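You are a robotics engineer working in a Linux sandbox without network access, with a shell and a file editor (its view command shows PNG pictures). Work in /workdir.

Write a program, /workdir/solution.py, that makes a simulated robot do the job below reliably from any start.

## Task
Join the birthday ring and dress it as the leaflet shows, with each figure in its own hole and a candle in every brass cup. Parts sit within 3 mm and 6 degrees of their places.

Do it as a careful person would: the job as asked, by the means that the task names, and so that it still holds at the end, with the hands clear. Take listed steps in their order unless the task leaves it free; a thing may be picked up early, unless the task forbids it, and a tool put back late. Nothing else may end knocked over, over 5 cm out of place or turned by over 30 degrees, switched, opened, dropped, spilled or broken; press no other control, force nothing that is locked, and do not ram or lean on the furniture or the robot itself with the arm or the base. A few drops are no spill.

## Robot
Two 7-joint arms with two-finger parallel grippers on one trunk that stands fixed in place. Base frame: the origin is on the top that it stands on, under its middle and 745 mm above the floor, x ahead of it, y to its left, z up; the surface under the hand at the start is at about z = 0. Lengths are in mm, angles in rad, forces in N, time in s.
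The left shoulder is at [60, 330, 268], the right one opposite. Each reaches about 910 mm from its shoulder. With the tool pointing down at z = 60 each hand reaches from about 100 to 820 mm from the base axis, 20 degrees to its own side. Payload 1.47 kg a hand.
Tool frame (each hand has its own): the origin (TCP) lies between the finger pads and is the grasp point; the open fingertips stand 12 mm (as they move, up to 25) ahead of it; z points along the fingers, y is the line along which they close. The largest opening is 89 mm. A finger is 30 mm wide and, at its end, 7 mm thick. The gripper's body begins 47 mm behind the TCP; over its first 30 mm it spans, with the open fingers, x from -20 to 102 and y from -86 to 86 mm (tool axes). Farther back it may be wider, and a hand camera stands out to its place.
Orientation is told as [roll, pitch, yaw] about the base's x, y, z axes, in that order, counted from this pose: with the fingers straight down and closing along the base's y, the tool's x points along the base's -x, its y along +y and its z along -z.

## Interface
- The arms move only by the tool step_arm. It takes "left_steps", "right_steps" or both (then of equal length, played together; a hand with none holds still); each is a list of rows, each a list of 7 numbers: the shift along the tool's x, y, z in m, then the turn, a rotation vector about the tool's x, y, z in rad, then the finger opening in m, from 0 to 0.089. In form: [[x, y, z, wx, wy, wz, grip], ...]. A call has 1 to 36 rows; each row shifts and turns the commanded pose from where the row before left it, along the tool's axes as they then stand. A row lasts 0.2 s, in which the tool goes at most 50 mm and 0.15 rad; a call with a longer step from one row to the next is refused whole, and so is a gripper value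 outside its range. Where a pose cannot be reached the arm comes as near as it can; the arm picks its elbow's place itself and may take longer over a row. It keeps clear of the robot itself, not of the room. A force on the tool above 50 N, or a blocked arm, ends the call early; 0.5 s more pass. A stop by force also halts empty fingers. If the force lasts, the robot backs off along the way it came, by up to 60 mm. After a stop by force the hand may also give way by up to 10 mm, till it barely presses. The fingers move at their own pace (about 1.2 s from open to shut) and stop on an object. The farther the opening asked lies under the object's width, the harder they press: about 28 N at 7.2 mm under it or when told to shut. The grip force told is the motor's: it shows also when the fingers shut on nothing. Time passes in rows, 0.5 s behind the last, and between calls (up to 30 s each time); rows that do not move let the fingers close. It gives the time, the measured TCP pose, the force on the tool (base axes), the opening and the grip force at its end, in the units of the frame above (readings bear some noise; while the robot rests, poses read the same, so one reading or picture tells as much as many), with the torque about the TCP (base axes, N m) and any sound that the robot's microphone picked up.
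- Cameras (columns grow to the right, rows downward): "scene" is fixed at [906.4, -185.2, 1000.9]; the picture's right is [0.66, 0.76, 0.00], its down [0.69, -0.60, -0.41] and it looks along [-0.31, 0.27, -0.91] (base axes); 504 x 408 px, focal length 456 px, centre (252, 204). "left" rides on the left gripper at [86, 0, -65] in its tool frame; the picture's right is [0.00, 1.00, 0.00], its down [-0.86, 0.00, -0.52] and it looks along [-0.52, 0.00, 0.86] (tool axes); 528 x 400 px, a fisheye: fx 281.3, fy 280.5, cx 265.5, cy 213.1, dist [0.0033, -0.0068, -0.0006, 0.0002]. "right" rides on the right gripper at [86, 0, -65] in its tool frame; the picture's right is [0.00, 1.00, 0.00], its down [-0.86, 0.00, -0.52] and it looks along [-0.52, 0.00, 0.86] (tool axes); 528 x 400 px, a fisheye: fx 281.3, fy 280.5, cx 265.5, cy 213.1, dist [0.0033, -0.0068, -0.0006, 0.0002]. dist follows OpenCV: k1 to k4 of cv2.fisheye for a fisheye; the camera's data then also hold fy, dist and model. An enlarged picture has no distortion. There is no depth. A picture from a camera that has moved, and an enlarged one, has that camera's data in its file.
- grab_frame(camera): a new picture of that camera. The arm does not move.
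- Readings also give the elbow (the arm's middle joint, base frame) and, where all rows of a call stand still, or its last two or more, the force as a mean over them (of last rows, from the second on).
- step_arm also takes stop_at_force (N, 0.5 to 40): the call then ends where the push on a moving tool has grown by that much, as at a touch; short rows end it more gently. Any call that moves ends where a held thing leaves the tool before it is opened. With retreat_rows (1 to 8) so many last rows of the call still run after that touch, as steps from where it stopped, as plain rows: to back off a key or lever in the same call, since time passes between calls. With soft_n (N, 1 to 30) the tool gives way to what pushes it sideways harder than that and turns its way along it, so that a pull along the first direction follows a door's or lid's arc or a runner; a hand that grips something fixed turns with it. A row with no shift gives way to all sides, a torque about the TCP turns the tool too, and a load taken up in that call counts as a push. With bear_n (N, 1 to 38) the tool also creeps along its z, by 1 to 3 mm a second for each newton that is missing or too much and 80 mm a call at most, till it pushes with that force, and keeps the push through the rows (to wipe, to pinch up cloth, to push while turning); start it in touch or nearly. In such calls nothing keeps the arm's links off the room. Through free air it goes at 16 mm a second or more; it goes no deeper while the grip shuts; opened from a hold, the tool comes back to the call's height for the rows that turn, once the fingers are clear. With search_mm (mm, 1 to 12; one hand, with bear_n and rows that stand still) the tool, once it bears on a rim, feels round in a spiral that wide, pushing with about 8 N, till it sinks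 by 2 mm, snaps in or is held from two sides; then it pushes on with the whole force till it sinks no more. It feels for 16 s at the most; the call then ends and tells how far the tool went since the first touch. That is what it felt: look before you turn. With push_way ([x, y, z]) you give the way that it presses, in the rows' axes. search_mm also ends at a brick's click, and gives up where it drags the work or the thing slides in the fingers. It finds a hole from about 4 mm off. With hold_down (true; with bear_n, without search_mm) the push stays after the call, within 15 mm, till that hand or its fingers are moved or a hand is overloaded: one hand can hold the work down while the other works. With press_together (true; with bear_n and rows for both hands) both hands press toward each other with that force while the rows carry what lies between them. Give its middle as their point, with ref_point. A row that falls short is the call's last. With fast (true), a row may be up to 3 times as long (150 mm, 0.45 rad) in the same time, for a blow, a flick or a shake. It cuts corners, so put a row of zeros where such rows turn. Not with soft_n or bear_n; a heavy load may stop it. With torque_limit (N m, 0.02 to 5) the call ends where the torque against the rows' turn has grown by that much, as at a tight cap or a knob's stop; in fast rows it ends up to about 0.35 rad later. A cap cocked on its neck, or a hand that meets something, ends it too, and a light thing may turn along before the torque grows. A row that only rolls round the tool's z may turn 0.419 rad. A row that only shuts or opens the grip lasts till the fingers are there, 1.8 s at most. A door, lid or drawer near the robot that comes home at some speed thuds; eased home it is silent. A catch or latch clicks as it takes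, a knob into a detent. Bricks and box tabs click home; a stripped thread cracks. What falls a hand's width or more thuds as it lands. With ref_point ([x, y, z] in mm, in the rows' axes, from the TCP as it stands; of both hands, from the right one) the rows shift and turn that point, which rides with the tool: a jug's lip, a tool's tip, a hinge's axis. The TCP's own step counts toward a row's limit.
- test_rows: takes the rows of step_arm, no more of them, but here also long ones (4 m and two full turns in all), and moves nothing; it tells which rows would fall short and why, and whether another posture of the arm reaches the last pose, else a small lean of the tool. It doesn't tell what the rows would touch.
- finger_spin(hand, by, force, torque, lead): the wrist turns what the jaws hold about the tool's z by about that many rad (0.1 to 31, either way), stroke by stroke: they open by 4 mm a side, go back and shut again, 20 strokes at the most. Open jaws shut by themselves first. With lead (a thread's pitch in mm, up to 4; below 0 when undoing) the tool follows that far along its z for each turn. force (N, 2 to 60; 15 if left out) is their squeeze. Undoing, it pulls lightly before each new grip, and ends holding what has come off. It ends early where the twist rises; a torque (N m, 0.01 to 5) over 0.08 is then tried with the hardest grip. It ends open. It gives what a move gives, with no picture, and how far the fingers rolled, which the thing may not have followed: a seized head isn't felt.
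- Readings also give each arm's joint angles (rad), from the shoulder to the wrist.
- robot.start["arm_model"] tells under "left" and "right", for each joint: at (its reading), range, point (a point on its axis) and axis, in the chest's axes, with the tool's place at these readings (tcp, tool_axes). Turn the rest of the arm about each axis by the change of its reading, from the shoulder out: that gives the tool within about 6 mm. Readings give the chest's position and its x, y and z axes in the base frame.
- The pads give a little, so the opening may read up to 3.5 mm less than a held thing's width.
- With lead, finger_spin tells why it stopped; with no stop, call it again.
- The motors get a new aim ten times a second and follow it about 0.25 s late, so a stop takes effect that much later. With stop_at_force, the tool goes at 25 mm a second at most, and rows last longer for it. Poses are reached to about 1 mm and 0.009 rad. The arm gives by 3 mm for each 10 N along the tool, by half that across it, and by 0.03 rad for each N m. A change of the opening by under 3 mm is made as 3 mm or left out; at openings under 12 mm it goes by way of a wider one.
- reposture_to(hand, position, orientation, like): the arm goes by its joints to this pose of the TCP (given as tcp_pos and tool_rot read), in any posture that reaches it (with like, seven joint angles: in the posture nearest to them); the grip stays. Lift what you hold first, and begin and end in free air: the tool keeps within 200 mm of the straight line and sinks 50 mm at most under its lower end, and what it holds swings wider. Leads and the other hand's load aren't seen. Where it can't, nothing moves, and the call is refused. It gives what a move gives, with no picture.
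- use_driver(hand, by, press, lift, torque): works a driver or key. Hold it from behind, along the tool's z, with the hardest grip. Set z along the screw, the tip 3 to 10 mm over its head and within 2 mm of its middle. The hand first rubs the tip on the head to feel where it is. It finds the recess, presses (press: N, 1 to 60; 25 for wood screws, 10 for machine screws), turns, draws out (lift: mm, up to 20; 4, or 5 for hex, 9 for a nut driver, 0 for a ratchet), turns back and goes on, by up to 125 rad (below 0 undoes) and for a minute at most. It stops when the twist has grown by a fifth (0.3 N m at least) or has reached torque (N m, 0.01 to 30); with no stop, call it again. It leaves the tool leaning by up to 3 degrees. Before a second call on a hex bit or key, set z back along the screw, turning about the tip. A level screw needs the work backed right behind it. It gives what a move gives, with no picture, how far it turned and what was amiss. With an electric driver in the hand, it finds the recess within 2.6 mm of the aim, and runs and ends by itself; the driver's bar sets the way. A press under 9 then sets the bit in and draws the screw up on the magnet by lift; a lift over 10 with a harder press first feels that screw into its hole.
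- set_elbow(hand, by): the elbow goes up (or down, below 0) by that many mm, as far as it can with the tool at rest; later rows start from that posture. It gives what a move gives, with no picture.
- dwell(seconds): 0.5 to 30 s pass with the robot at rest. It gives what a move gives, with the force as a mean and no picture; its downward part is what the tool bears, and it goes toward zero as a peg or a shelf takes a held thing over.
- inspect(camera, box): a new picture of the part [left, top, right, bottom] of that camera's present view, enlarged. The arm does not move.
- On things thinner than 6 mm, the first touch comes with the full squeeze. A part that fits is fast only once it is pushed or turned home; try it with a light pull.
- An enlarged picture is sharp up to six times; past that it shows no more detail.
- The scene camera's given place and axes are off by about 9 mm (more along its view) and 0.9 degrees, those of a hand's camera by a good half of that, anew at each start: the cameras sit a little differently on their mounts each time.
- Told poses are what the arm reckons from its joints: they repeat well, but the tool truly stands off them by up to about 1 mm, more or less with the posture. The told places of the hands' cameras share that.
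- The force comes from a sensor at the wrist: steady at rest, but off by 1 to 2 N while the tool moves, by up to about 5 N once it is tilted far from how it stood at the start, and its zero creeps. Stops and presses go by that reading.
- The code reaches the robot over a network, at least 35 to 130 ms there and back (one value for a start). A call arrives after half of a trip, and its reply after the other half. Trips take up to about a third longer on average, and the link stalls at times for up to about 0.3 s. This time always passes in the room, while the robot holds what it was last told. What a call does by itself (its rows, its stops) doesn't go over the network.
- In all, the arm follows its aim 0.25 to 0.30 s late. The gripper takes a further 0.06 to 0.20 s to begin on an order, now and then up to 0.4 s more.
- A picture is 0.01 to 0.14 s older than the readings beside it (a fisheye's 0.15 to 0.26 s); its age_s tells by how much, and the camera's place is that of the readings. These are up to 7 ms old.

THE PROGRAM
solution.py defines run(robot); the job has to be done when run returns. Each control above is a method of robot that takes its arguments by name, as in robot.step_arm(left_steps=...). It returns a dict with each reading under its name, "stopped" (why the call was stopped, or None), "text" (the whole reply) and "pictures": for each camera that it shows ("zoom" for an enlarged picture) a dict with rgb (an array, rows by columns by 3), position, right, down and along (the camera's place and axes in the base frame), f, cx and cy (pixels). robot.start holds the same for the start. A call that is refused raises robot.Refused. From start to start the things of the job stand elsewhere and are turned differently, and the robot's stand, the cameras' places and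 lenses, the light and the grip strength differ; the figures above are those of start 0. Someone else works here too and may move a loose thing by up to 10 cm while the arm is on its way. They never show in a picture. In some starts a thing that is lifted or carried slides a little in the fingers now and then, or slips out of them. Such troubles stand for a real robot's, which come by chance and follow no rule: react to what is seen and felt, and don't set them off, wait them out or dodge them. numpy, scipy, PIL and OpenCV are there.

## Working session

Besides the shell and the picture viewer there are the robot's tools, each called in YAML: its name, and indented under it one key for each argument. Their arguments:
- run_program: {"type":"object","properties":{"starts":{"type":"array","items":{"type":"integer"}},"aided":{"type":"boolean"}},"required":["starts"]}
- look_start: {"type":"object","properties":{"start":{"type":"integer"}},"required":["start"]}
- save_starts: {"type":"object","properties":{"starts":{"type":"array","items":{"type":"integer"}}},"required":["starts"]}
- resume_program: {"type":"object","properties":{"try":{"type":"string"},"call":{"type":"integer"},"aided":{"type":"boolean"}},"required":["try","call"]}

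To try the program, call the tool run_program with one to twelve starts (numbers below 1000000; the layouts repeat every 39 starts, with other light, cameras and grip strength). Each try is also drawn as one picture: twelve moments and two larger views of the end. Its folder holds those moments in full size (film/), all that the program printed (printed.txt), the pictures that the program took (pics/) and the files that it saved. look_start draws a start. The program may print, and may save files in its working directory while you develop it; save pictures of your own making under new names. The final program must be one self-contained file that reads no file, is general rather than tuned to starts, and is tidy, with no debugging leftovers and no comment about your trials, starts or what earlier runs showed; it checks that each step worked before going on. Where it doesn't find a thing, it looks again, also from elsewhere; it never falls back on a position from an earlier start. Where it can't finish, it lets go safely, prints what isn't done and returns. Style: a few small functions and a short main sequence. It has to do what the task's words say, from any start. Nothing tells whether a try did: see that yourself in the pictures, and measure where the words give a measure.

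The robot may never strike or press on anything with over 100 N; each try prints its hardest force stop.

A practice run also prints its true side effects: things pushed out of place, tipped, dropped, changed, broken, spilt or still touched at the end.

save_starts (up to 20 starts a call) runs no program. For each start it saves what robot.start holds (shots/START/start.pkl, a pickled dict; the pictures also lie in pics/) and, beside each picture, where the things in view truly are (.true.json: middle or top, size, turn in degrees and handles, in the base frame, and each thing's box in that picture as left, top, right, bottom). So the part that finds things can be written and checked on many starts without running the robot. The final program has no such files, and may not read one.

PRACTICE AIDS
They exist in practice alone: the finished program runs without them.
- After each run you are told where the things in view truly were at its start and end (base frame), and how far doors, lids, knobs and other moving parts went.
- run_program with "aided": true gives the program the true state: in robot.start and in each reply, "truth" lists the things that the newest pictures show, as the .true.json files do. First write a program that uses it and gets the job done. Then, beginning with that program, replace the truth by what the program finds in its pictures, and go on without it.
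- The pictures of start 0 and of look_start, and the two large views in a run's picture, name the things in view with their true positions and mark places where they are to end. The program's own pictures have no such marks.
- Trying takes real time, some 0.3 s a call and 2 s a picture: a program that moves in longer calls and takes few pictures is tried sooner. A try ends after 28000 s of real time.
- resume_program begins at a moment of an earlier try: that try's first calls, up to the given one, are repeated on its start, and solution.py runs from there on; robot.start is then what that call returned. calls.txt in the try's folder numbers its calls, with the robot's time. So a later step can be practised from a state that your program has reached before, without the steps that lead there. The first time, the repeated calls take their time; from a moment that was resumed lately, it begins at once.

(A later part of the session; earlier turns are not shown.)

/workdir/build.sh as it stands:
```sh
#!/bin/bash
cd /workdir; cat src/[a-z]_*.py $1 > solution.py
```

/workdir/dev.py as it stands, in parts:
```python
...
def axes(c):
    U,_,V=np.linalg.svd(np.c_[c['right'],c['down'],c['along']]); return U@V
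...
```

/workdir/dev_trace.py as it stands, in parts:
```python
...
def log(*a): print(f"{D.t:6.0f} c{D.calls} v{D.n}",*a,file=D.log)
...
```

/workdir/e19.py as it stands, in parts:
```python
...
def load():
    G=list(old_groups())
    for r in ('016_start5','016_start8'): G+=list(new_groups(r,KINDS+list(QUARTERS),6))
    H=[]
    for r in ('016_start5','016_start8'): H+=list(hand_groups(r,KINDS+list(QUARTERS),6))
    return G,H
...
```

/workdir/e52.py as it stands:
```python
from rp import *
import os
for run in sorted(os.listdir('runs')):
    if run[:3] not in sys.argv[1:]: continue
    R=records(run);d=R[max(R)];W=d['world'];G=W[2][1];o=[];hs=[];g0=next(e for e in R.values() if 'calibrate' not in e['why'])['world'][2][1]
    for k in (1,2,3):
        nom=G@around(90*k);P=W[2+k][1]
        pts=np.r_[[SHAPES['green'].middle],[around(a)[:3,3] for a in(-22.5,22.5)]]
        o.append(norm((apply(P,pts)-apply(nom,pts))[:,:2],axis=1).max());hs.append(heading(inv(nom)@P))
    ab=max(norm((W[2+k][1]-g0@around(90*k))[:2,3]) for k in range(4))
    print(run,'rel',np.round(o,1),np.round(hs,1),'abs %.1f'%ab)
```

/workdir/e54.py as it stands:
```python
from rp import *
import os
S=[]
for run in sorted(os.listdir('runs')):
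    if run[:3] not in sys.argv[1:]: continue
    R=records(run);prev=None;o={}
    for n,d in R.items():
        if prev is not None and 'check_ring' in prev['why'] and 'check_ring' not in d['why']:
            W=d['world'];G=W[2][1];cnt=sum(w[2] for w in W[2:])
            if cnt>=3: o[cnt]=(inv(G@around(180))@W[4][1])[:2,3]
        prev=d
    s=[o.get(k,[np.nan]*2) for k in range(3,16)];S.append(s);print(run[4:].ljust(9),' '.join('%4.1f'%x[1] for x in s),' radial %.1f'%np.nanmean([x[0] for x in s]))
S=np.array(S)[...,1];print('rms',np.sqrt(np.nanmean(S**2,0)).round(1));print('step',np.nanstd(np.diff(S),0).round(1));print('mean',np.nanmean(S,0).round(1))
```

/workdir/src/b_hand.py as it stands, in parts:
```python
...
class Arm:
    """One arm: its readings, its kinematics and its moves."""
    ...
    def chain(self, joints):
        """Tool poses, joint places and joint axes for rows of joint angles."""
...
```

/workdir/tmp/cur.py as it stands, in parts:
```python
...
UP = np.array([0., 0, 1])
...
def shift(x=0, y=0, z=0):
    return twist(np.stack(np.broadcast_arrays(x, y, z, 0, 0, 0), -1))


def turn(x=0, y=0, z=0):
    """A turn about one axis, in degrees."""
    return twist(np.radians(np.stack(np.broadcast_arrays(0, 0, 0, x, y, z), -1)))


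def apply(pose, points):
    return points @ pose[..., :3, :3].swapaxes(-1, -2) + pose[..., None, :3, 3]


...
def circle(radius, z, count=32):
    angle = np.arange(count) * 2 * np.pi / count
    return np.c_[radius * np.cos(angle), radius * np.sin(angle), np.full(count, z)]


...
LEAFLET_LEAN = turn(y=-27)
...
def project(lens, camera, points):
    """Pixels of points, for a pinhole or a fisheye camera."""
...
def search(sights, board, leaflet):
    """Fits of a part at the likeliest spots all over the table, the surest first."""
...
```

run_program:
  starts: [156,157,163,165,167,168,169,170,173,175,182,194]
  aided: true

```text
start 156: the program ran to its end; ended at 1722 s after 765 calls; force stops 0; side effects: none; picture: runs/029_start156/film.png
truly, at the start (base frame, mm): yellow ring quarter middle [519.0, -265.0, 19.0], turned 90.0 degrees; red ring quarter middle [637.0, -156.0, 19.0], turned -149.0 degrees; blue ring quarter middle [424.0, -265.0, 19.0], turned 90.0 degrees; brass candle cup middle [666.0, 254.0, 23.0], turned 33.0 degrees; brass candle cup middle [448.0, 301.0, 23.0], turned 177.0 degrees; brass candle cup middle [477.0, 195.0, 23.0], turned 135.0 degrees; brass candle cup middle [512.0, 309.0, 23.0], turned -33.0 degrees; birthday candle middle [420.0, 94.0, 49.0], turned 90.0 degrees; birthday candle middle [420.0, 148.0, 49.0], turned 90.0 degrees; birthday candle middle [420.0, 202.0, 49.0], turned 90.0 degrees; birthday candle middle [420.0, 256.0, 49.0], turned 90.0 degrees; turned toadstool figure middle [560.0, 200.0, 31.0], turned -143.0 degrees; turned fir figure middle [519.0, 32.0, 44.0], turned 47.0 degrees; turned acorn figure middle [598.0, 345.0, 30.0], turned -127.0 degrees; turned gnome figure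 middle [646.0, 157.0, 45.0], turned -55.0 degrees; green ring quarter middle [425.0, -50.0, 19.0], turned 90.0 degrees
truly, at the end (base frame, mm): yellow ring quarter middle [494.0, -121.0, 19.0], turned 180.0 degrees; red ring quarter middle [565.0, -51.0, 19.0], turned -91.0 degrees; blue ring quarter middle [495.0, 20.0, 19.0], turned 0.0 degrees; brass candle cup middle [567.0, -82.0, 31.0], turned -23.0 degrees; brass candle cup middle [464.0, -123.0, 31.0], turned 142.0 degrees; brass candle cup middle [422.0, -19.0, 31.0], turned 111.0 degrees; brass candle cup middle [525.0, 23.0, 31.0], turned -68.0 degrees; birthday candle middle [422.0, -19.0, 71.0], turned 79.0 degrees; birthday candle middle [464.0, -123.0, 71.0], turned 54.0 degrees; birthday candle middle [568.0, -82.0, 71.0], turned 48.0 degrees; birthday candle middle [525.0, 23.0, 71.0], turned 29.0 degrees; turned toadstool figure middle [421.0, -80.0, 46.0], turned -92.0 degrees; turned fir figure middle [525.0, -124.0, 52.0], turned 34.0 degrees; turned acorn figure middle [568.0, -21.0, 47.0], turned 166.0 degrees; turned gnome figure middle [465.0, 23.0, 53.0], turned -96.0 degrees
Setback: the red is not where it was.

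start 157: the program ran to its end; ended at 1883 s after 816 calls; force stops 0; side effects: none; picture: runs/029_start157/film.png
truly, at the start (base frame, mm): yellow ring quarter middle [469.0, -215.0, 19.0], turned 90.0 degrees; red ring quarter middle [600.0, -296.0, 19.0], turned 125.0 degrees; blue ring quarter middle [374.0, -215.0, 19.0], turned 90.0 degrees; brass candle cup middle [626.0, -170.0, 23.0], turned 0.0 degrees; brass candle cup middle [508.0, 249.0, 23.0], turned 101.0 degrees; brass candle cup middle [511.0, 382.0, 14.0], turned 93.0 degrees; brass candle cup middle [409.0, 395.0, 13.0], turned 38.0 degrees; birthday candle middle [370.0, 144.0, 49.0], turned 90.0 degrees; birthday candle middle [370.0, 198.0, 49.0], turned 90.0 degrees; birthday candle middle [370.0, 252.0, 49.0], turned 90.0 degrees; birthday candle middle [370.0, 306.0, 49.0], turned 90.0 degrees; turned toadstool figure middle [460.0, 252.0, 40.0], turned 90.0 degrees; turned fir figure middle [627.0, 70.0, 44.0], turned -101.0 degrees; turned acorn figure middle [427.0, 314.0, 39.0], turned 157.0 degrees; turned gnome figure middle [487.0, 330.0, 45.0], turned 100.0 degrees; birthday ring kit board middle [475.0, 0.0, 12.0], turned 90.0 degrees
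truly, at the end (base frame, mm): yellow ring quarter middle [445.0, -74.0, 19.0], turned 179.0 degrees; red ring quarter middle [515.0, -4.0, 19.0], turned -91.0 degrees; blue ring quarter middle [446.0, 67.0, 19.0], turned -1.0 degrees; brass candle cup middle [414.0, -76.0, 31.0], turned 7.0 degrees; brass candle cup middle [373.0, 28.0, 31.0], turned 113.0 degrees; brass candle cup middle [517.0, -34.0, 31.0], turned 38.0 degrees; brass candle cup middle [477.0, 69.0, 31.0], turned 94.0 degrees; birthday candle middle [373.0, 28.0, 71.0], turned 104.0 degrees; birthday candle middle [414.0, -75.0, 71.0], turned 31.0 degrees; birthday candle middle [517.0, -34.0, 71.0], turned 156.0 degrees; birthday candle middle [477.0, 70.0, 71.0], turned 45.0 degrees; turned toadstool figure middle [372.0, -33.0, 46.0], turned 51.0 degrees; turned fir figure middle [475.0, -77.0, 52.0], turned -127.0 degrees; turned acorn figure middle [518.0, 26.0, 47.0], turned 139.0 degrees; turned gnome figure middle [416.0, 70.0, 53.0], turned 60.0 degrees
Setback: the yellow is not where it was.
Setback: the cup has slipped.

start 163: the program ran to its end; ended at 1939 s after 856 calls; force stops 0; side effects: none; picture: runs/029_start163/film.png
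truly, at the start (base frame, mm): yellow ring quarter middle [579.0, -303.0, 19.0], turned 97.0 degrees; red ring quarter middle [721.0, -24.0, 19.0], turned -125.0 degrees; blue ring quarter middle [436.0, -242.0, 19.0], turned -99.0 degrees; brass candle cup middle [744.0, 133.0, 13.0], turned 81.0 degrees; brass candle cup middle [699.0, 247.0, 23.0], turned 71.0 degrees; brass candle cup middle [681.0, 303.0, 23.0], turned 100.0 degrees; brass candle cup middle [570.0, 332.0, 24.0], turned 168.0 degrees; birthday candle middle [470.0, 144.0, 49.0], turned 90.0 degrees; birthday candle middle [470.0, 198.0, 49.0], turned 90.0 degrees; birthday candle middle [470.0, 252.0, 49.0], turned 90.0 degrees; birthday candle middle [470.0, 306.0, 49.0], turned 90.0 degrees; turned toadstool figure middle [486.0, 364.0, 38.0], turned -27.0 degrees; turned fir figure middle [624.0, 91.0, 23.0], turned 46.0 degrees; turned acorn figure middle [633.0, 378.0, 30.0], turned 58.0 degrees; turned gnome figure middle [566.0, 403.0, 36.0], turned -76.0 degrees; birthday ring leaflet middle [285.0, 0.0, 133.0], turned 90.0 degrees
truly, at the end (base frame, mm): yellow ring quarter middle [546.0, -71.0, 19.0], turned -180.0 degrees; red ring quarter middle [616.0, -1.0, 19.0], turned -91.0 degrees; blue ring quarter middle [547.0, 70.0, 19.0], turned 0.0 degrees; brass candle cup middle [473.0, 29.0, 31.0], turned 41.0 degrees; brass candle cup middle [515.0, -74.0, 31.0], turned 15.0 degrees; brass candle cup middle [619.0, -31.0, 31.0], turned 56.0 degrees; brass candle cup middle [577.0, 73.0, 31.0], turned 120.0 degrees; birthday candle middle [472.0, 29.0, 71.0], turned 82.0 degrees; birthday candle middle [515.0, -74.0, 71.0], turned 48.0 degrees; birthday candle middle [619.0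, -31.0, 71.0], turned 48.0 degrees; birthday candle middle [577.0, 73.0, 71.0], turned 63.0 degrees; turned toadstool figure middle [472.0, -31.0, 46.0], turned -60.0 degrees; turned fir figure middle [576.0, -74.0, 52.0], turned -9.0 degrees; turned acorn figure middle [619.0, 29.0, 47.0], turned -1.0 degrees; turned gnome figure middle [517.0, 73.0, 53.0], turned -128.0 degrees
Setback: the ring is not where it was.

start 165: the program ran to its end; ended at 1651 s after 723 calls; force stops 0; side effects: none; picture: runs/029_start165/film.png
truly, at the start (base frame, mm): yellow ring quarter middle [577.0, -235.0, 19.0], turned 102.0 degrees; red ring quarter middle [718.0, -162.0, 19.0], turned 85.0 degrees; blue ring quarter middle [451.0, -163.0, 19.0], turned 84.0 degrees; brass candle cup middle [697.0, 100.0, 23.0], turned -40.0 degrees; brass candle cup middle [690.0, 234.0, 23.0], turned -57.0 degrees; brass candle cup middle [514.0, 394.0, 14.0], turned -162.0 degrees; brass candle cup middle [650.0, 345.0, 23.0], turned -162.0 degrees; birthday candle middle [470.0, 144.0, 49.0], turned 90.0 degrees; birthday candle middle [470.0, 198.0, 49.0], turned 90.0 degrees; birthday candle middle [470.0, 252.0, 49.0], turned 90.0 degrees; birthday candle middle [470.0, 306.0, 49.0], turned 90.0 degrees; turned toadstool figure middle [617.0, 287.0, 38.0], turned -7.0 degrees; turned fir figure middle [598.0, 142.0, 44.0], turned -158.0 degrees; turned acorn figure middle [688.0, 398.0, 30.0], turned 144.0 degrees; turned gnome figure middle [602.0, 394.0, 36.0], turned 38.0 degrees; birthday ring leaflet middle [297.0, 9.0, 133.0], turned 91.0 degrees
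truly, at the end (base frame, mm): yellow ring quarter middle [546.0, -70.0, 19.0], turned -180.0 degrees; red ring quarter middle [617.0, 1.0, 19.0], turned -90.0 degrees; blue ring quarter middle [547.0, 72.0, 19.0], turned 0.0 degrees; brass candle cup middle [473.0, 32.0, 31.0], turned -38.0 degrees; brass candle cup middle [516.0, -73.0, 31.0], turned -113.0 degrees; brass candle cup middle [577.0, 74.0, 31.0], turned 156.0 degrees; brass candle cup middle [620.0, -29.0, 31.0], turned 142.0 degrees; birthday candle middle [474.0, 32.0, 71.0], turned 79.0 degrees; birthday candle middle [516.0, -73.0, 71.0], turned 52.0 degrees; birthday candle middle [620.0, -29.0, 71.0], turned 51.0 degrees; birthday candle middle [577.0, 74.0, 71.0], turned 55.0 degrees; turned toadstool figure middle [473.0, -29.0, 46.0], turned -67.0 degrees; turned fir figure middle [576.0, -73.0, 52.0], turned 165.0 degrees; turned acorn figure middle [620.0, 31.0, 47.0], turned 88.0 degrees; turned gnome figure middle [517.0, 75.0, 53.0], turned -20.0 degrees
Setback: the blue is not where it was.

start 167: the program ran to its end; ended at 1934 s after 820 calls; force stops 0; side effects: none; picture: runs/029_start167/film.png
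truly, at the start (base frame, mm): yellow ring quarter middle [469.0, -165.0, 19.0], turned 90.0 degrees; red ring quarter middle [595.0, -169.0, 19.0], turned -10.0 degrees; blue ring quarter middle [346.0, -174.0, 19.0], turned -103.0 degrees; brass candle cup middle [617.0, 38.0, 23.0], turned 102.0 degrees; brass candle cup middle [601.0, 327.0, 23.0], turned 56.0 degrees; brass candle cup middle [412.0, 319.0, 23.0], turned -24.0 degrees; brass candle cup middle [491.0, 306.0, 23.0], turned 131.0 degrees; birthday candle middle [370.0, 194.0, 49.0], turned 90.0 degrees; birthday candle middle [370.0, 248.0, 49.0], turned 90.0 degrees; birthday candle middle [370.0, 302.0, 49.0], turned 90.0 degrees; birthday candle middle [370.0, 356.0, 49.0], turned 90.0 degrees; turned toadstool figure middle [415.0, 255.0, 38.0], turned -116.0 degrees; turned fir figure middle [440.0, 131.0, 44.0], turned -64.0 degrees; turned acorn figure middle [588.0, 435.0, 30.0], turned -156.0 degrees; turned gnome figure middle [511.0, 411.0, 45.0], turned 143.0 degrees; green ring quarter middle [375.0, 50.0, 19.0], turned 90.0 degrees
truly, at the end (base frame, mm): yellow ring quarter middle [445.0, -20.0, 19.0], turned 179.0 degrees; red ring quarter middle [516.0, 50.0, 19.0], turned -91.0 degrees; blue ring quarter middle [446.0, 121.0, 19.0], turned -1.0 degrees; brass candle cup middle [415.0, -23.0, 31.0], turned 58.0 degrees; brass candle cup middle [477.0, 123.0, 31.0], turned 19.0 degrees; brass candle cup middle [373.0, 81.0, 31.0], turned -16.0 degrees; brass candle cup middle [518.0, 19.0, 31.0], turned 95.0 degrees; birthday candle middle [373.0, 81.0, 71.0], turned 64.0 degrees; birthday candle middle [415.0, -23.0, 71.0], turned 103.0 degrees; birthday candle middle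 [518.0, 19.0, 71.0], turned 39.0 degrees; birthday candle middle [478.0, 123.0, 71.0], turned 83.0 degrees; turned toadstool figure middle [372.0, 21.0, 46.0], turned -160.0 degrees; turned fir figure middle [475.0, -24.0, 52.0], turned -55.0 degrees; turned acorn figure middle [519.0, 80.0, 47.0], turned 145.0 degrees; turned gnome figure middle [417.0, 124.0, 53.0], turned 88.0 degrees
Setback: the red has slipped.
Setback: the cup has slipped.

start 168: the program ran to its end; ended at 1627 s after 717 calls; force stops 0; side effects: none; picture: runs/029_start168/film.png
truly, at the start (base frame, mm): yellow ring quarter middle [469.0, -265.0, 19.0], turned 90.0 degrees; red ring quarter middle [612.0, -226.0, 19.0], turned -40.0 degrees; blue ring quarter middle [374.0, -265.0, 19.0], turned 90.0 degrees; brass candle cup middle [596.0, -27.0, 23.0], turned 166.0 degrees; brass candle cup middle [590.0, 152.0, 23.0], turned -85.0 degrees; brass candle cup middle [597.0, 259.0, 23.0], turned 147.0 degrees; brass candle cup middle [542.0, 317.0, 23.0], turned 0.0 degrees; birthday candle middle [370.0, 94.0, 49.0], turned 90.0 degrees; birthday candle middle [370.0, 148.0, 49.0], turned 90.0 degrees; birthday candle middle [370.0, 202.0, 49.0], turned 90.0 degrees; birthday candle middle [370.0, 256.0, 49.0], turned 90.0 degrees; turned toadstool figure middle [422.0, 174.0, 38.0], turned -100.0 degrees; turned fir figure middle [331.0, 99.0, 44.0], turned -87.0 degrees; turned acorn figure middle [411.0, 334.0, 30.0], turned 7.0 degrees; turned gnome figure middle [478.0, 303.0, 45.0], turned -123.0 degrees; green ring quarter middle [375.0, -50.0, 19.0], turned 90.0 degrees
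truly, at the end (base frame, mm): yellow ring quarter middle [444.0, -119.0, 19.0], turned -180.0 degrees; red ring quarter middle [514.0, -48.0, 19.0], turned -90.0 degrees; blue ring quarter middle [443.0, 22.0, 19.0], turned 0.0 degrees; brass candle cup middle [370.0, -18.0, 31.0], turned 139.0 degrees; brass candle cup middle [414.0, -122.0, 31.0], turned -145.0 degrees; brass candle cup middle [516.0, -78.0, 31.0], turned 83.0 degrees; brass candle cup middle [473.0, 24.0, 31.0], turned -52.0 degrees; birthday candle middle [370.0, -18.0, 71.0], turned 85.0 degrees; birthday candle middle [413.0, -122.0, 71.0], turned 83.0 degrees; birthday candle middle [516.0, -79.0, 71.0], turned 38.0 degrees; birthday candle middle [473.0, 24.0, 71.0], turned 90.0 degrees; turned toadstool figure middle [370.0, -78.0, 46.0], turned -124.0 degrees; turned fir figure middle [474.0, -122.0, 52.0], turned -57.0 degrees; turned acorn figure middle [516.0, -18.0, 47.0], turned -1.0 degrees; turned gnome figure middle [413.0, 25.0, 53.0], turned 180.0 degrees

start 169: the program ran to its end; ended at 1615 s after 700 calls; force stops 0; side effects: none; picture: runs/029_start169/film.png
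truly, at the start (base frame, mm): yellow ring quarter middle [469.0, -265.0, 19.0], turned 90.0 degrees; red ring quarter middle [610.0, -240.0, 19.0], turned 35.0 degrees; blue ring quarter middle [364.0, -324.0, 19.0], turned 69.0 degrees; brass candle cup middle [626.0, 85.0, 23.0], turned -31.0 degrees; brass candle cup middle [506.0, 145.0, 23.0], turned 121.0 degrees; brass candle cup middle [601.0, 259.0, 23.0], turned 111.0 degrees; brass candle cup middle [597.0, 319.0, 23.0], turned -98.0 degrees; birthday candle middle [370.0, 94.0, 49.0], turned 90.0 degrees; birthday candle middle [370.0, 148.0, 49.0], turned 90.0 degrees; birthday candle middle [370.0, 202.0, 49.0], turned 90.0 degrees; birthday candle middle [370.0, 256.0, 49.0], turned 90.0 degrees; turned toadstool figure middle [410.0, 348.0, 29.0], turned 113.0 degrees; turned fir figure middle [287.0, 53.0, 28.0], turned 96.0 degrees; turned acorn figure middle [493.0, 291.0, 39.0], turned -93.0 degrees; turned gnome figure middle [408.0, 146.0, 45.0], turned 92.0 degrees; birthday ring leaflet middle [185.0, -50.0, 133.0], turned 90.0 degrees
truly, at the end (base frame, mm): yellow ring quarter middle [444.0, -120.0, 19.0], turned 179.0 degrees; red ring quarter middle [515.0, -51.0, 19.0], turned -91.0 degrees; blue ring quarter middle [446.0, 20.0, 19.0], turned -1.0 degrees; brass candle cup middle [413.0, -122.0, 31.0], turned -76.0 degrees; brass candle cup middle [373.0, -18.0, 31.0], turned 79.0 degrees; brass candle cup middle [517.0, -82.0, 31.0], turned 51.0 degrees; brass candle cup middle [477.0, 22.0, 31.0], turned -160.0 degrees; birthday candle middle [373.0, -18.0, 71.0], turned 76.0 degrees; birthday candle middle [413.0, -123.0, 71.0], turned 86.0 degrees; birthday candle middle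 [517.0, -82.0, 71.0], turned 45.0 degrees; birthday candle middle [477.0, 22.0, 71.0], turned 47.0 degrees; turned toadstool figure middle [372.0, -79.0, 46.0], turned 73.0 degrees; turned fir figure middle [474.0, -123.0, 52.0], turned 58.0 degrees; turned acorn figure middle [518.0, -21.0, 47.0], turned -126.0 degrees; turned gnome figure middle [416.0, 23.0, 53.0], turned 70.0 degrees

start 170: the program ran to its end; ended at 1576 s after 701 calls; force stops 0; side effects: none; picture: runs/029_start170/film.png
truly, at the start (base frame, mm): yellow ring quarter middle [575.0, -366.0, 19.0], turned -36.0 degrees; red ring quarter middle [706.0, -274.0, 19.0], turned -89.0 degrees; blue ring quarter middle [447.0, -300.0, 19.0], turned -96.0 degrees; brass candle cup middle [614.0, 21.0, 23.0], turned 150.0 degrees; brass candle cup middle [650.0, 148.0, 25.0], turned 90.0 degrees; brass candle cup middle [535.0, 292.0, 23.0], turned 94.0 degrees; brass candle cup middle [485.0, 308.0, 23.0], turned 121.0 degrees; birthday candle middle [470.0, 94.0, 49.0], turned 90.0 degrees; birthday candle middle [470.0, 148.0, 49.0], turned 90.0 degrees; birthday candle middle [470.0, 202.0, 49.0], turned 90.0 degrees; birthday candle middle [470.0, 256.0, 49.0], turned 90.0 degrees; turned toadstool figure middle [669.0, 317.0, 38.0], turned 141.0 degrees; turned fir figure middle [718.0, -120.0, 44.0], turned -152.0 degrees; turned acorn figure middle [604.0, 308.0, 39.0], turned -150.0 degrees; turned gnome figure middle [607.0, 169.0, 45.0], turned -168.0 degrees; birthday ring leaflet middle [285.0, -57.0, 133.0], turned 90.0 degrees
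truly, at the end (base frame, mm): yellow ring quarter middle [546.0, -120.0, 19.0], turned 179.0 degrees; red ring quarter middle [619.0, -51.0, 19.0], turned -91.0 degrees; blue ring quarter middle [549.0, 21.0, 19.0], turned -1.0 degrees; brass candle cup middle [476.0, -17.0, 31.0], turned -175.0 degrees; brass candle cup middle [516.0, -122.0, 31.0], turned 37.0 degrees; brass candle cup middle [621.0, -81.0, 31.0], turned 36.0 degrees; brass candle cup middle [579.0, 23.0, 31.0], turned 96.0 degrees; birthday candle middle [476.0, -17.0, 71.0], turned 75.0 degrees; birthday candle middle [516.0, -122.0, 71.0], turned 58.0 degrees; birthday candle middle [621.0, -81.0, 71.0], turned 37.0 degrees; birthday candle middle [580.0, 23.0, 71.0], turned 50.0 degrees; turned toadstool figure middle [475.0, -78.0, 46.0], turned 55.0 degrees; turned fir figure middle [577.0, -124.0, 52.0], turned -114.0 degrees; turned acorn figure middle [622.0, -21.0, 47.0], turned 177.0 degrees; turned gnome figure middle [519.0, 25.0, 53.0], turned 168.0 degrees

start 173: the program ran to its end; ended at 1776 s after 787 calls; force stops 0; side effects: none; picture: runs/029_start173/film.png
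truly, at the start (base frame, mm): yellow ring quarter middle [564.0, -266.0, 19.0], turned 80.0 degrees; red ring quarter middle [721.0, -244.0, 19.0], turned 96.0 degrees; blue ring quarter middle [474.0, -215.0, 19.0], turned 90.0 degrees; brass candle cup middle [746.0, 237.0, 13.0], turned 85.0 degrees; brass candle cup middle [610.0, 223.0, 23.0], turned -123.0 degrees; brass candle cup middle [703.0, 291.0, 23.0], turned -11.0 degrees; brass candle cup middle [615.0, 290.0, 23.0], turned 147.0 degrees; birthday candle middle [470.0, 144.0, 49.0], turned 90.0 degrees; birthday candle middle [470.0, 198.0, 49.0], turned 90.0 degrees; birthday candle middle [470.0, 252.0, 49.0], turned 90.0 degrees; birthday candle middle [470.0, 306.0, 49.0], turned 90.0 degrees; turned toadstool figure middle [522.0, 267.0, 38.0], turned 135.0 degrees; turned fir figure middle [658.0, 66.0, 44.0], turned 133.0 degrees; turned acorn figure middle [652.0, 353.0, 39.0], turned 151.0 degrees; turned gnome figure middle [552.0, 427.0, 12.0], turned -5.0 degrees; birthday ring leaflet middle [279.0, 26.0, 133.0], turned 94.0 degrees
truly, at the end (base frame, mm): yellow ring quarter middle [545.0, -71.0, 19.0], turned 180.0 degrees; red ring quarter middle [616.0, -1.0, 19.0], turned -90.0 degrees; blue ring quarter middle [546.0, 70.0, 19.0], turned -1.0 degrees; brass candle cup middle [619.0, -31.0, 31.0], turned 4.0 degrees; brass candle cup middle [472.0, 30.0, 31.0], turned -158.0 degrees; brass candle cup middle [576.0, 73.0, 31.0], turned -38.0 degrees; brass candle cup middle [515.0, -74.0, 31.0], turned 84.0 degrees; birthday candle middle [472.0, 30.0, 71.0], turned 80.0 degrees; birthday candle middle [515.0, -74.0, 71.0], turned 72.0 degrees; birthday candle middle [619.0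, -32.0, 71.0], turned 37.0 degrees; birthday candle middle [576.0, 73.0, 71.0], turned 64.0 degrees; turned toadstool figure middle [472.0, -31.0, 46.0], turned 101.0 degrees; turned fir figure middle [575.0, -74.0, 52.0], turned 104.0 degrees; turned acorn figure middle [619.0, 29.0, 47.0], turned 97.0 degrees; turned gnome figure middle [516.0, 73.0, 53.0], turned 96.0 degrees
Setback: the yellow has slipped.

start 175: the program ran to its end; ended at 1620 s after 725 calls; force stops 0; side effects: none; picture: runs/029_start175/film.png
truly, at the start (base frame, mm): yellow ring quarter middle [519.0, -265.0, 19.0], turned 90.0 degrees; red ring quarter middle [686.0, -278.0, 18.0], turned 70.0 degrees; blue ring quarter middle [409.0, -218.0, 19.0], turned -123.0 degrees; brass candle cup middle [711.0, -31.0, 14.0], turned -85.0 degrees; brass candle cup middle [652.0, 198.0, 23.0], turned 80.0 degrees; brass candle cup middle [535.0, 158.0, 24.0], turned -144.0 degrees; brass candle cup middle [650.0, 334.0, 14.0], turned 53.0 degrees; birthday candle middle [420.0, 94.0, 49.0], turned 90.0 degrees; birthday candle middle [420.0, 148.0, 49.0], turned 90.0 degrees; birthday candle middle [420.0, 202.0, 49.0], turned 90.0 degrees; birthday candle middle [420.0, 256.0, 49.0], turned 90.0 degrees; turned toadstool figure middle [514.0, 334.0, 29.0], turned 96.0 degrees; turned fir figure middle [668.0, -96.0, 44.0], turned -149.0 degrees; turned acorn figure middle [466.0, 352.0, 14.0], turned 14.0 degrees; turned gnome figure middle [551.0, 267.0, 45.0], turned 149.0 degrees; green ring quarter middle [425.0, -50.0, 19.0], turned 90.0 degrees
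truly, at the end (base frame, mm): yellow ring quarter middle [496.0, -120.0, 19.0], turned -180.0 degrees; red ring quarter middle [565.0, -49.0, 19.0], turned -90.0 degrees; blue ring quarter middle [495.0, 21.0, 19.0], turned 0.0 degrees; brass candle cup middle [465.0, -123.0, 31.0], turned 22.0 degrees; brass candle cup middle [568.0, -79.0, 31.0], turned 43.0 degrees; brass candle cup middle [422.0, -19.0, 31.0], turned -170.0 degrees; brass candle cup middle [525.0, 24.0, 31.0], turned -6.0 degrees; birthday candle middle [421.0, -19.0, 71.0], turned 71.0 degrees; birthday candle middle [465.0, -123.0, 71.0], turned 66.0 degrees; birthday candle middle [568.0, -80.0, 71.0], turned 36.0 degrees; birthday candle middle [525.0, 24.0, 71.0], turned 36.0 degrees; turned toadstool figure middle [422.0, -80.0, 46.0], turned 35.0 degrees; turned fir figure middle [526.0, -123.0, 52.0], turned -129.0 degrees; turned acorn figure middle [567.0, -19.0, 47.0], turned 128.0 degrees; turned gnome figure middle [465.0, 23.0, 53.0], turned 109.0 degrees

start 182: the program ran to its end; ended at 2119 s after 908 calls; force stops 0; side effects: none; picture: runs/029_start182/film.png
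truly, at the start (base frame, mm): yellow ring quarter middle [469.0, -265.0, 19.0], turned 90.0 degrees; red ring quarter middle [598.0, -309.0, 19.0], turned -81.0 degrees; blue ring quarter middle [341.0, -365.0, 19.0], turned -41.0 degrees; brass candle cup middle [640.0, -116.0, 14.0], turned 11.0 degrees; brass candle cup middle [397.0, 329.0, 14.0], turned -137.0 degrees; brass candle cup middle [459.0, 333.0, 14.0], turned 97.0 degrees; brass candle cup middle [593.0, 336.0, 14.0], turned 123.0 degrees; birthday candle middle [370.0, 94.0, 49.0], turned 90.0 degrees; birthday candle middle [369.0, 147.0, 49.0], turned 91.0 degrees; birthday candle middle [370.0, 202.0, 49.0], turned 90.0 degrees; birthday candle middle [370.0, 256.0, 49.0], turned 90.0 degrees; turned toadstool figure middle [504.0, 184.0, 38.0], turned 179.0 degrees; turned fir figure middle [481.0, 60.0, 44.0], turned 125.0 degrees; turned acorn figure middle [419.0, 224.0, 39.0], turned 68.0 degrees; turned gnome figure middle [395.0, 159.0, 29.0], turned -1.0 degrees; birthday ring leaflet middle [185.0, -36.0, 133.0], turned 85.0 degrees
truly, at the end (base frame, mm): yellow ring quarter middle [445.0, -121.0, 19.0], turned 179.0 degrees; red ring quarter middle [516.0, -51.0, 19.0], turned -91.0 degrees; blue ring quarter middle [446.0, 20.0, 19.0], turned 0.0 degrees; brass candle cup middle [373.0, -20.0, 31.0], turned 38.0 degrees; brass candle cup middle [414.0, -123.0, 31.0], turned -178.0 degrees; brass candle cup middle [518.0, -81.0, 31.0], turned 69.0 degrees; brass candle cup middle [476.0, 22.0, 31.0], turned 52.0 degrees; birthday candle middle [373.0, -20.0, 71.0], turned 90.0 degrees; birthday candle middle [414.0, -123.0, 71.0], turned 54.0 degrees; birthday candle middle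 [518.0, -81.0, 71.0], turned 18.0 degrees; birthday candle middle [475.0, 23.0, 71.0], turned 29.0 degrees; turned toadstool figure middle [372.0, -80.0, 46.0], turned 134.0 degrees; turned fir figure middle [475.0, -124.0, 52.0], turned 99.0 degrees; turned acorn figure middle [519.0, -21.0, 47.0], turned 35.0 degrees; turned gnome figure middle [416.0, 23.0, 53.0], turned 7.0 degrees
Setback: the blue has slipped.
Setback: the cup is not where it was.
Setback: the right arm is blocked.

start 194: the program ran to its end; ended at 1645 s after 721 calls; force stops 0; side effects: none; picture: runs/029_start194/film.png
truly, at the start (base frame, mm): yellow ring quarter middle [604.0, -308.0, 19.0], turned -112.0 degrees; red ring quarter middle [634.0, -108.0, 18.0], turned -109.0 degrees; blue ring quarter middle [386.0, -267.0, 19.0], turned 14.0 degrees; brass candle cup middle [488.0, 52.0, 23.0], turned 153.0 degrees; brass candle cup middle [550.0, 198.0, 25.0], turned 90.0 degrees; brass candle cup middle [414.0, 302.0, 23.0], turned -104.0 degrees; brass candle cup middle [524.0, 254.0, 24.0], turned 154.0 degrees; birthday candle middle [370.0, 144.0, 49.0], turned 90.0 degrees; birthday candle middle [370.0, 198.0, 49.0], turned 90.0 degrees; birthday candle middle [370.0, 252.0, 49.0], turned 90.0 degrees; birthday candle middle [370.0, 306.0, 49.0], turned 90.0 degrees; turned toadstool figure middle [460.0, 252.0, 40.0], turned 90.0 degrees; turned fir figure middle [614.0, 256.0, 44.0], turned -135.0 degrees; turned acorn figure middle [545.0, 361.0, 39.0], turned 126.0 degrees; turned gnome figure middle [473.0, 430.0, 12.0], turned 88.0 degrees; green ring quarter middle [375.0, 0.0, 19.0], turned 90.0 degrees
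truly, at the end (base frame, mm): yellow ring quarter middle [447.0, -72.0, 19.0], turned -180.0 degrees; red ring quarter middle [518.0, -1.0, 19.0], turned -90.0 degrees; blue ring quarter middle [448.0, 70.0, 19.0], turned -1.0 degrees; brass candle cup middle [374.0, 29.0, 31.0], turned 153.0 degrees; brass candle cup middle [417.0, -75.0, 31.0], turned 38.0 degrees; brass candle cup middle [478.0, 72.0, 31.0], turned -113.0 degrees; brass candle cup middle [520.0, -32.0, 31.0], turned 116.0 degrees; birthday candle middle [374.0, 29.0, 71.0], turned 79.0 degrees; birthday candle middle [418.0, -75.0, 71.0], turned 79.0 degrees; birthday candle middle [520.0, -32.0, 71.0], turned 29.0 degrees; birthday candle middle [478.0, 72.0, 71.0], turned 37.0 degrees; turned toadstool figure middle [373.0, -31.0, 46.0], turned 45.0 degrees; turned fir figure middle [478.0, -74.0, 52.0], turned 179.0 degrees; turned acorn figure middle [520.0, 29.0, 47.0], turned 78.0 degrees; turned gnome figure middle [418.0, 73.0, 53.0], turned 51.0 degrees
```

```bash
cd /workdir; python3 e54.py 029; python3 e52.py 029; n=$(grep -n "blocked" runs/029_start182/log.txt | head -1 | cut -d: -f1); sed -n $((n-8)),$((n+8))p runs/029_start182/log.txt | cut -c1-330; grep -H -E "feel|pressed False" runs/029_*/log.txt | cut -c1-140
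```

```text
start156   0.7  0.7  0.7  0.4 -0.0  0.1 -0.2 -0.4 -0.1 -0.5 -0.4 -0.2 -0.5  radial -0.1
start157  -2.4 -2.1  0.4  0.4 -0.1  0.1 -0.0 -0.3 -0.1 -0.4 -0.3 -0.6 -0.0  radial 0.1
start163   0.1  0.6  0.9  0.7  0.9  1.0  1.2  1.2  0.9  0.9  0.6  0.8  0.7  radial 0.4
start165   0.1  1.9  0.3  0.5  1.2  1.1  0.4  0.6  1.0  1.2  0.3  0.3  1.2  radial 0.7
start167  -0.7 -0.4  0.1  0.3 -0.2 -0.0 -0.6 -0.3  0.2 -0.2 -0.1  0.4  0.2  radial 0.2
start168  -1.7  0.4 -0.5  0.2  1.3  1.5  1.1  0.6  0.5 -0.2 -0.2  0.1  0.4  radial 0.7
start169  -1.3 -0.4  1.6  0.5  0.8  1.2  0.8  1.8  0.4  0.4  0.5  0.1  0.1  radial -0.2
start170  -0.4  2.1 -0.7 -1.2 -2.2 -0.5 -1.1 -0.5 -0.8 -1.3  0.1 -0.1  0.4  radial 1.1
start173  -1.2 -0.2  0.8  0.8  0.6  0.6  0.4  0.6  0.4  0.4  0.5  0.4  0.3  radial 0.6
start175   0.1  0.5  0.8  0.5  0.9  0.9  0.4  0.8 -0.6 -0.6 -0.6 -0.3 -0.3  radial 0.5
start182  -0.1  0.7  0.8  0.7  0.2  0.2  0.1 -0.1 -0.4  0.2  0.4  0.6  0.9  radial 0.5
start194  -0.8  0.3  1.9  1.4  0.5  0.9  0.6 -0.3  0.2  0.2  0.4  0.3  0.5  radial 0.6
rms [1.1 1.1 0.9 0.7 0.9 0.8 0.7 0.8 0.6 0.7 0.4 0.4 0.5]
step [0.8 1.4 0.4 0.6 0.4 0.2 0.5 0.6 0.3 0.5 0.2 0.3]
mean [-0.6  0.3  0.6  0.4  0.3  0.6  0.3  0.3  0.1  0.   0.1  0.1  0.3]
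029_start156 rel [0.6 0.5 0.2] [-0.1 -0.3 -0.1] abs 0.9
029_start157 rel [0.8 0.5 0.5] [-0.3 -0.2 -0.4] abs 4.1
029_start163 rel [0.6 1.  1.3] [ 0.5 -0.4  0.4] abs 3.3
029_start165 rel [0.9 1.4 1.1] [0.4 0.4 0.2] abs 4.2
029_start167 rel [0.4 0.3 0.4] [-0.   0.1 -0.1] abs 3.1
029_start168 rel [0.7 0.6 0.3] [ 0.2  0.4 -0. ] abs 4.5
029_start169 rel [0.7 0.6 0.4] [-0.1  0.1 -0.2] abs 3.2
029_start170 rel [0.5 1.1 0.6] [-0.1  0.5  0.1] abs 4.5
029_start173 rel [1.  0.9 1. ] [0.6 0.1 0.2] abs 2.7
029_start175 rel [0.7 0.4 0.8] [-0.1 -0.2 -0.3] abs 2.8
029_start182 rel [0.4 1.  0.6] [0.  0.3 0.4] abs 1.7
029_start194 rel [1.2 0.8 0.9] [ 0.7 -0.1  0.1] abs 4.3
  1469 c627 v167 == advance gnome blue
  1501 c639 v170   locate gnome [428.3, 159.1, 16.9] t70 h122.1 q=0.94 [err [-0.4, 0.6, 0.4] true tilt 70]
  1501 c639 v170   no plan gnome 24 limit inf 1s
  1501 c639 v170    move_aside
  1501 c639 v170   plan gnome 80 right cost 13.1 lean 0 phi 70 w22.4 d[-3.  0. 35.] 3s
  1501 c639 v170   no plan gnome 80 limit 2 0s
  1528 c649 v171   took gnome [0.4, -1.0, 0.0, 0.0, -0.0, 0.0] q=0.72 gap 25.2
  1528 c649 v171    set_down
  1538 c651 v171    step_arm {} stopped: stopped in row 5 (right hand): the arm was blocked (upper arm on something outside); the commanded pose is now the measured one [592.5, -176.0, 91.7] [0.2, 0.1, -0.5] 25.2 
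  1538 c651 v171 !! SETBACK in step the right arm is blocked q=0.72
  1538 c651 v171    put_away
  1546 c653 v171    step_arm {'stop_at_force': 3} stopped: stopped in row 12 (right hand): the force on the tool changed by as much as was asked; the commanded pose now lies on the row's line, as far along as the tool got [575.0, -304.3, 40.7] [-1.0, 0.2, 0.5] 25.2 
  1658 c690 v185   find gnome [575.3, -350.0, 21.7] t93 h104.8 [err [0.0, -1.1, -1.4] true tilt 94]
  1658 c690 v185 survey 20s board [475.0, -50.3, 0.0] t0 h0.0 leaflet [280.9, -42.8, -0.0] t0 h-3.9
  1684 c700 v188   ring 3 [0.5, -1.0, -0.1, -0.0, 0.0, -0.1] q=0.92
  1684 c700 v188 == advance gnome blue
  1702 c709 v191   locate gnome [575.0, -349.4, 23.2] t94 h84.3 q=0.87 [err [0.1, -0.5, -0.3] true tilt 94]
```

```bash
cd /workdir && sed -n 648,654p runs/029_start182/calls.txt; cat > solution.py <<'E'
import numpy as np, cv2
def run(robot):
    s=robot.start
    print({k:s[k] for k in s if k.startswith('right') or k=='stopped'})
    p=robot.grab_frame(camera='scene')['pictures']['scene']
    p=robot.inspect(camera='scene',box=[0,0,300,240])
    p=robot.grab_frame(camera='left')
E
```

```text
648 1527.1 s step_arm
649 1528.3 s step_arm
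650 1536.5 s step_arm
651 1538.1 s step_arm
652 1542.8 s step_arm
653 1545.8 s step_arm
654 1547.0 s step_arm
```

resume_program:
  try: "029_start182"
  call: 651

```text
start 182: the program ran to its end; ended at 1538 s after 3 calls; force stops 0; side effects: br gnome is still touched; birthday ring leaflet is still touched; picture: runs/030_start182/film.png
truly, at the start (base frame, mm): yellow ring quarter middle [469.0, -265.0, 19.0], turned 90.0 degrees; red ring quarter middle [598.0, -309.0, 19.0], turned -81.0 degrees; blue ring quarter middle [341.0, -365.0, 19.0], turned -41.0 degrees; brass candle cup middle [640.0, -116.0, 14.0], turned 11.0 degrees; brass candle cup middle [397.0, 329.0, 14.0], turned -137.0 degrees; brass candle cup middle [459.0, 333.0, 14.0], turned 97.0 degrees; brass candle cup middle [593.0, 336.0, 14.0], turned 123.0 degrees; birthday candle middle [370.0, 94.0, 49.0], turned 90.0 degrees; birthday candle middle [369.0, 147.0, 49.0], turned 91.0 degrees; birthday candle middle [370.0, 202.0, 49.0], turned 90.0 degrees; birthday candle middle [370.0, 256.0, 49.0], turned 90.0 degrees; turned toadstool figure middle [504.0, 184.0, 38.0], turned 179.0 degrees; turned fir figure middle [481.0, 60.0, 44.0], turned 125.0 degrees; turned acorn figure middle [419.0, 224.0, 39.0], turned 68.0 degrees; turned gnome figure middle [395.0, 159.0, 29.0], turned -1.0 degrees; birthday ring leaflet middle [185.0, -36.0, 133.0], turned 85.0 degrees
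truly, at the end (base frame, mm): yellow ring quarter middle [445.0, -121.0, 19.0], turned 179.0 degrees; red ring quarter middle [516.0, -51.0, 19.0], turned -90.0 degrees; blue ring quarter middle [446.0, 20.0, 19.0], turned 0.0 degrees; brass candle cup middle [373.0, -20.0, 31.0], turned 39.0 degrees; brass candle cup middle [414.0, -123.0, 31.0], turned -178.0 degrees; brass candle cup middle [519.0, -81.0, 31.0], turned 69.0 degrees; brass candle cup middle [476.0, 23.0, 31.0], turned 52.0 degrees; birthday candle middle [370.0, 94.0, 49.0], turned 90.0 degrees; birthday candle middle [370.0, 148.0, 49.0], turned 91.0 degrees; birthday candle middle [370.0, 202.0, 49.0], turned 90.0 degrees; birthday candle middle [370.0, 256.0, 49.0], turned 90.0 degrees; turned toadstool figure middle [372.0, -80.0, 46.0], turned 135.0 degrees; turned fir figure middle [475.0, -124.0, 52.0], turned 99.0 degrees; turned acorn figure middle [519.0, -21.0, 47.0], turned 35.0 degrees; turned gnome figure middle [586.0, -157.0, 84.0], turned -70.0 degrees; birthday ring kit board middle [475.0, -50.0, 12.0], turned 90.0 degrees
{'stopped': 'stopped in row 5 (right hand): the arm was blocked (upper arm on something outside); the commanded pose is now the measured one', 'right_tcp_pos': [592.5, -176.1, 91.5], 'right_tool_rot': [0.017, 1.216, -1.203], 'right_force': [0.2, 0.1, -0.5], 'right_ft_torque': [0.02, 0.0, 0.01], 'right_finger_gap': 25.2, 'right_gripper_force': 28.2, 'right_joint angles': [0.038, 0.906, -0.216, 1.429, 1.129, 1.731, -2.485], 'right_elbow': [321.9, -330.9, 407.9], "right joints allow a turn about the tool's z of": [5.585, -0.524]}
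```

```bash
cd /workdir && ./build.sh dev_trace.py; ls runs/030_start182/pics; python3 - <<'E'
import cv2,glob,numpy as np
f=sorted(glob.glob('runs/030_start182/pics/*.png'));ims=[cv2.imread(x) for x in f][-3:]
ims=[cv2.resize(i,None,fx=620/i.shape[0],fy=620/i.shape[0],interpolation=cv2.INTER_CUBIC) for i in ims[:2]]
cv2.imwrite('tmp/a.png',np.hstack(ims))
E
```

```text
710_scene.json
710_scene.png
711_zoom.json
711_zoom.png
712_left.json
712_left.png
```

View /workdir/tmp/a.png

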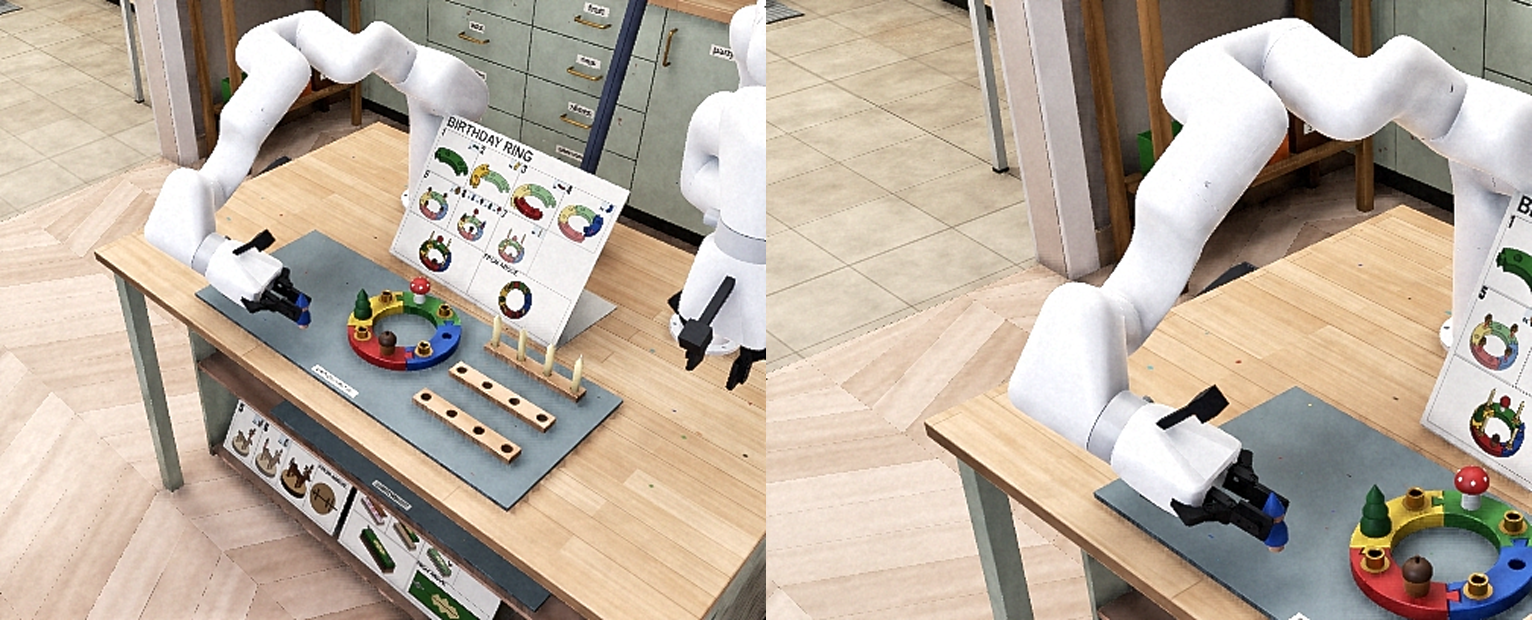

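```bash
cd /workdir && export OMP_NUM_THREADS=1 && cat runs/030_start182/pics/711_zoom.json | head -c 600; echo; python3 - <<'E'
from rp import *
import json,os
a=Arm(NoBot,'right');b=Arm(NoBot,'left')
print(a.pivots.round(0)[:4],a.axes.round(2)[:3],a.zero);print(b.pivots.round(0)[:4],b.axes.round(2)[:3],b.zero)
j=np.array([[0.038, 0.906, -0.216, 1.429, 1.129, 1.731, -2.485]])
for arm in (a,b):
    t,p,x=arm.chain(j);print(p[0,:4].round(0),x[0,:3].round(2))
# leaflet corners relative to the shoulders over all runs
o=[]
for run in sorted(os.listdir('runs')):
    if run[:3] in('020','023','025','029'):
        l=[x for x in open(f'runs/{run}/log.txt') if 'survey' in x]
        if not l: continue
        import re;m=re.search(r'leaflet \[([^\]]*)\] t0 h(\S+)',l[0]);P=shift(*eval(m.group(1)))@turn(z=float(m.group(2)))
        c=apply(P@LEAFLET_LEAN,np.array([[0,-210,297],[0,210,297.]]))
        for k,s in enumerate((-1,1)):
            d=c[k]-[60,330*s,268];o.append((round(norm(d[:2])),run,s,d.round().tolist()))
for x in sorted(o)[:16]: print(x)
E
```

```text
{"position": [1317.5, 725.5, 963.8], "right": [-0.6965, 0.7176, 0.0], "down": [0.4444, 0.4313, -0.7852], "along": [-0.5635, -0.5469, -0.6192], "f": 941.6, "cx": 423.4, "cy": 342.7, "age_s": 0.093}
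[[  60. -330.  268.]
 [  60. -330.  268.]
 [  46. -337.  561.]
 [  91. -310.  564.]] [[ 0.    0.    1.  ]
 [-0.44  0.9   0.  ]
 [-0.05 -0.02  1.  ]] [ 0.45291 -0.05271  0.0946   1.95006  0.00471  1.24355 -2.59705]
[[ 60. 330. 268.]
 [ 60. 330. 268.]
 [ 41. 499. 507.]
 [ 84. 476. 526.]] [[ 0.    0.   -1.  ]
 [ 0.99  0.11  0.  ]
 [ 0.07 -0.58 -0.82]] [ 1.457   -0.61802 -0.87633  2.18602 -0.46967  1.40185 -2.37382]
[[  60. -330.  268.]
 [  60. -330.  268.]
 [ 290. -321.  449.]
 [ 323. -331.  409.]] [[ 0.    0.    1.  ]
 [-0.04  1.    0.  ]
 [ 0.79  0.03  0.62]]
[[ 60. 330. 268.]
 [ 60. 330. 268.]
 [290. 321. 449.]
 [322. 331. 408.]] [[ 0.    0.   -1.  ]
 [ 0.04  1.    0.  ]
 [-0.79  0.03 -0.62]]
(107, '029_start167', 1, [83.0, -69.0, -3.0])
(109, '020_start52', -1, [84.0, 69.0, -3.0])
(109, '025_start138', -1, [82.0, 73.0, -3.0])
(109, '029_start169', -1, [82.0, 72.0, -3.0])
(110, '020_start65', -1, [66.0, 89.0, -3.0])
(110, '029_start182', -1, [64.0, 89.0, -3.0])
(116, '029_start194', 1, [86.0, -78.0, -3.0])
(117, '020_start77', 1, [88.0, -78.0, -3.0])
(122, '023_start112', 1, [90.0, -82.0, -3.0])
(122, '029_start168', -1, [94.0, 78.0, -3.0])
(125, '025_start148', -1, [95.0, 82.0, -3.0])
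(126, '025_start153', -1, [125.0, -19.0, -3.0])
(127, '020_start40', -1, [101.0, 77.0, -3.0])
(128, '029_start157', -1, [103.0, 76.0, -3.0])
(134, '023_start107', -1, [132.0, 23.0, -3.0])
(136, '023_start103', -1, [105.0, 86.0, -3.0])
```

```bash
cd /workdir && export OMP_NUM_THREADS=1 && cat > e58.py <<'E'
from rp import *
import json
def cam(f):
    d=json.load(open(f+'.json'));C=shift(*d['position']);C[:3,:3]=np.c_[d['right'],d['down'],d['along']];return d,C,cv2.imread(f+'.png')
d,C,im=cam('runs/030_start182/pics/710_scene')
k=5;im=cv2.resize(im,None,fx=k,fy=k,interpolation=cv2.INTER_CUBIC)
a=Arm(NoBot,'right');t,p,x=a.chain(np.array([[0.038, 0.906, -0.216, 1.429, 1.129, 1.731, -2.485]]));p,x=p[0],x[0]
def sph(c,r,col):
    u=(project(d,C,c)+.5)*k;cv2.circle(im,tuple(int(v) for v in u),int(r*d['f']/((c-C[:3,3])@C[:3,2])*k),col,1);cv2.circle(im,tuple(int(v) for v in u),3,col,-1)
sph(p[0],55,(0,0,255));sph(p[0]+x[1]*60,55,(0,160,0));sph(p[0]+x[1]*50+x[2]*60,50,(255,0,0));sph(p[0]+x[2]*150,45,(0,0,255));sph(p[3],50,(0,0,255));sph(p[0]-UP*200,55,(0,0,255))
sph(np.array([124,-241,265.]),3,(255,0,255))
cv2.imwrite('tmp/a.png',im[:1000,700:2000])
E
python3 e58.py
```

```text
(no output)
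```

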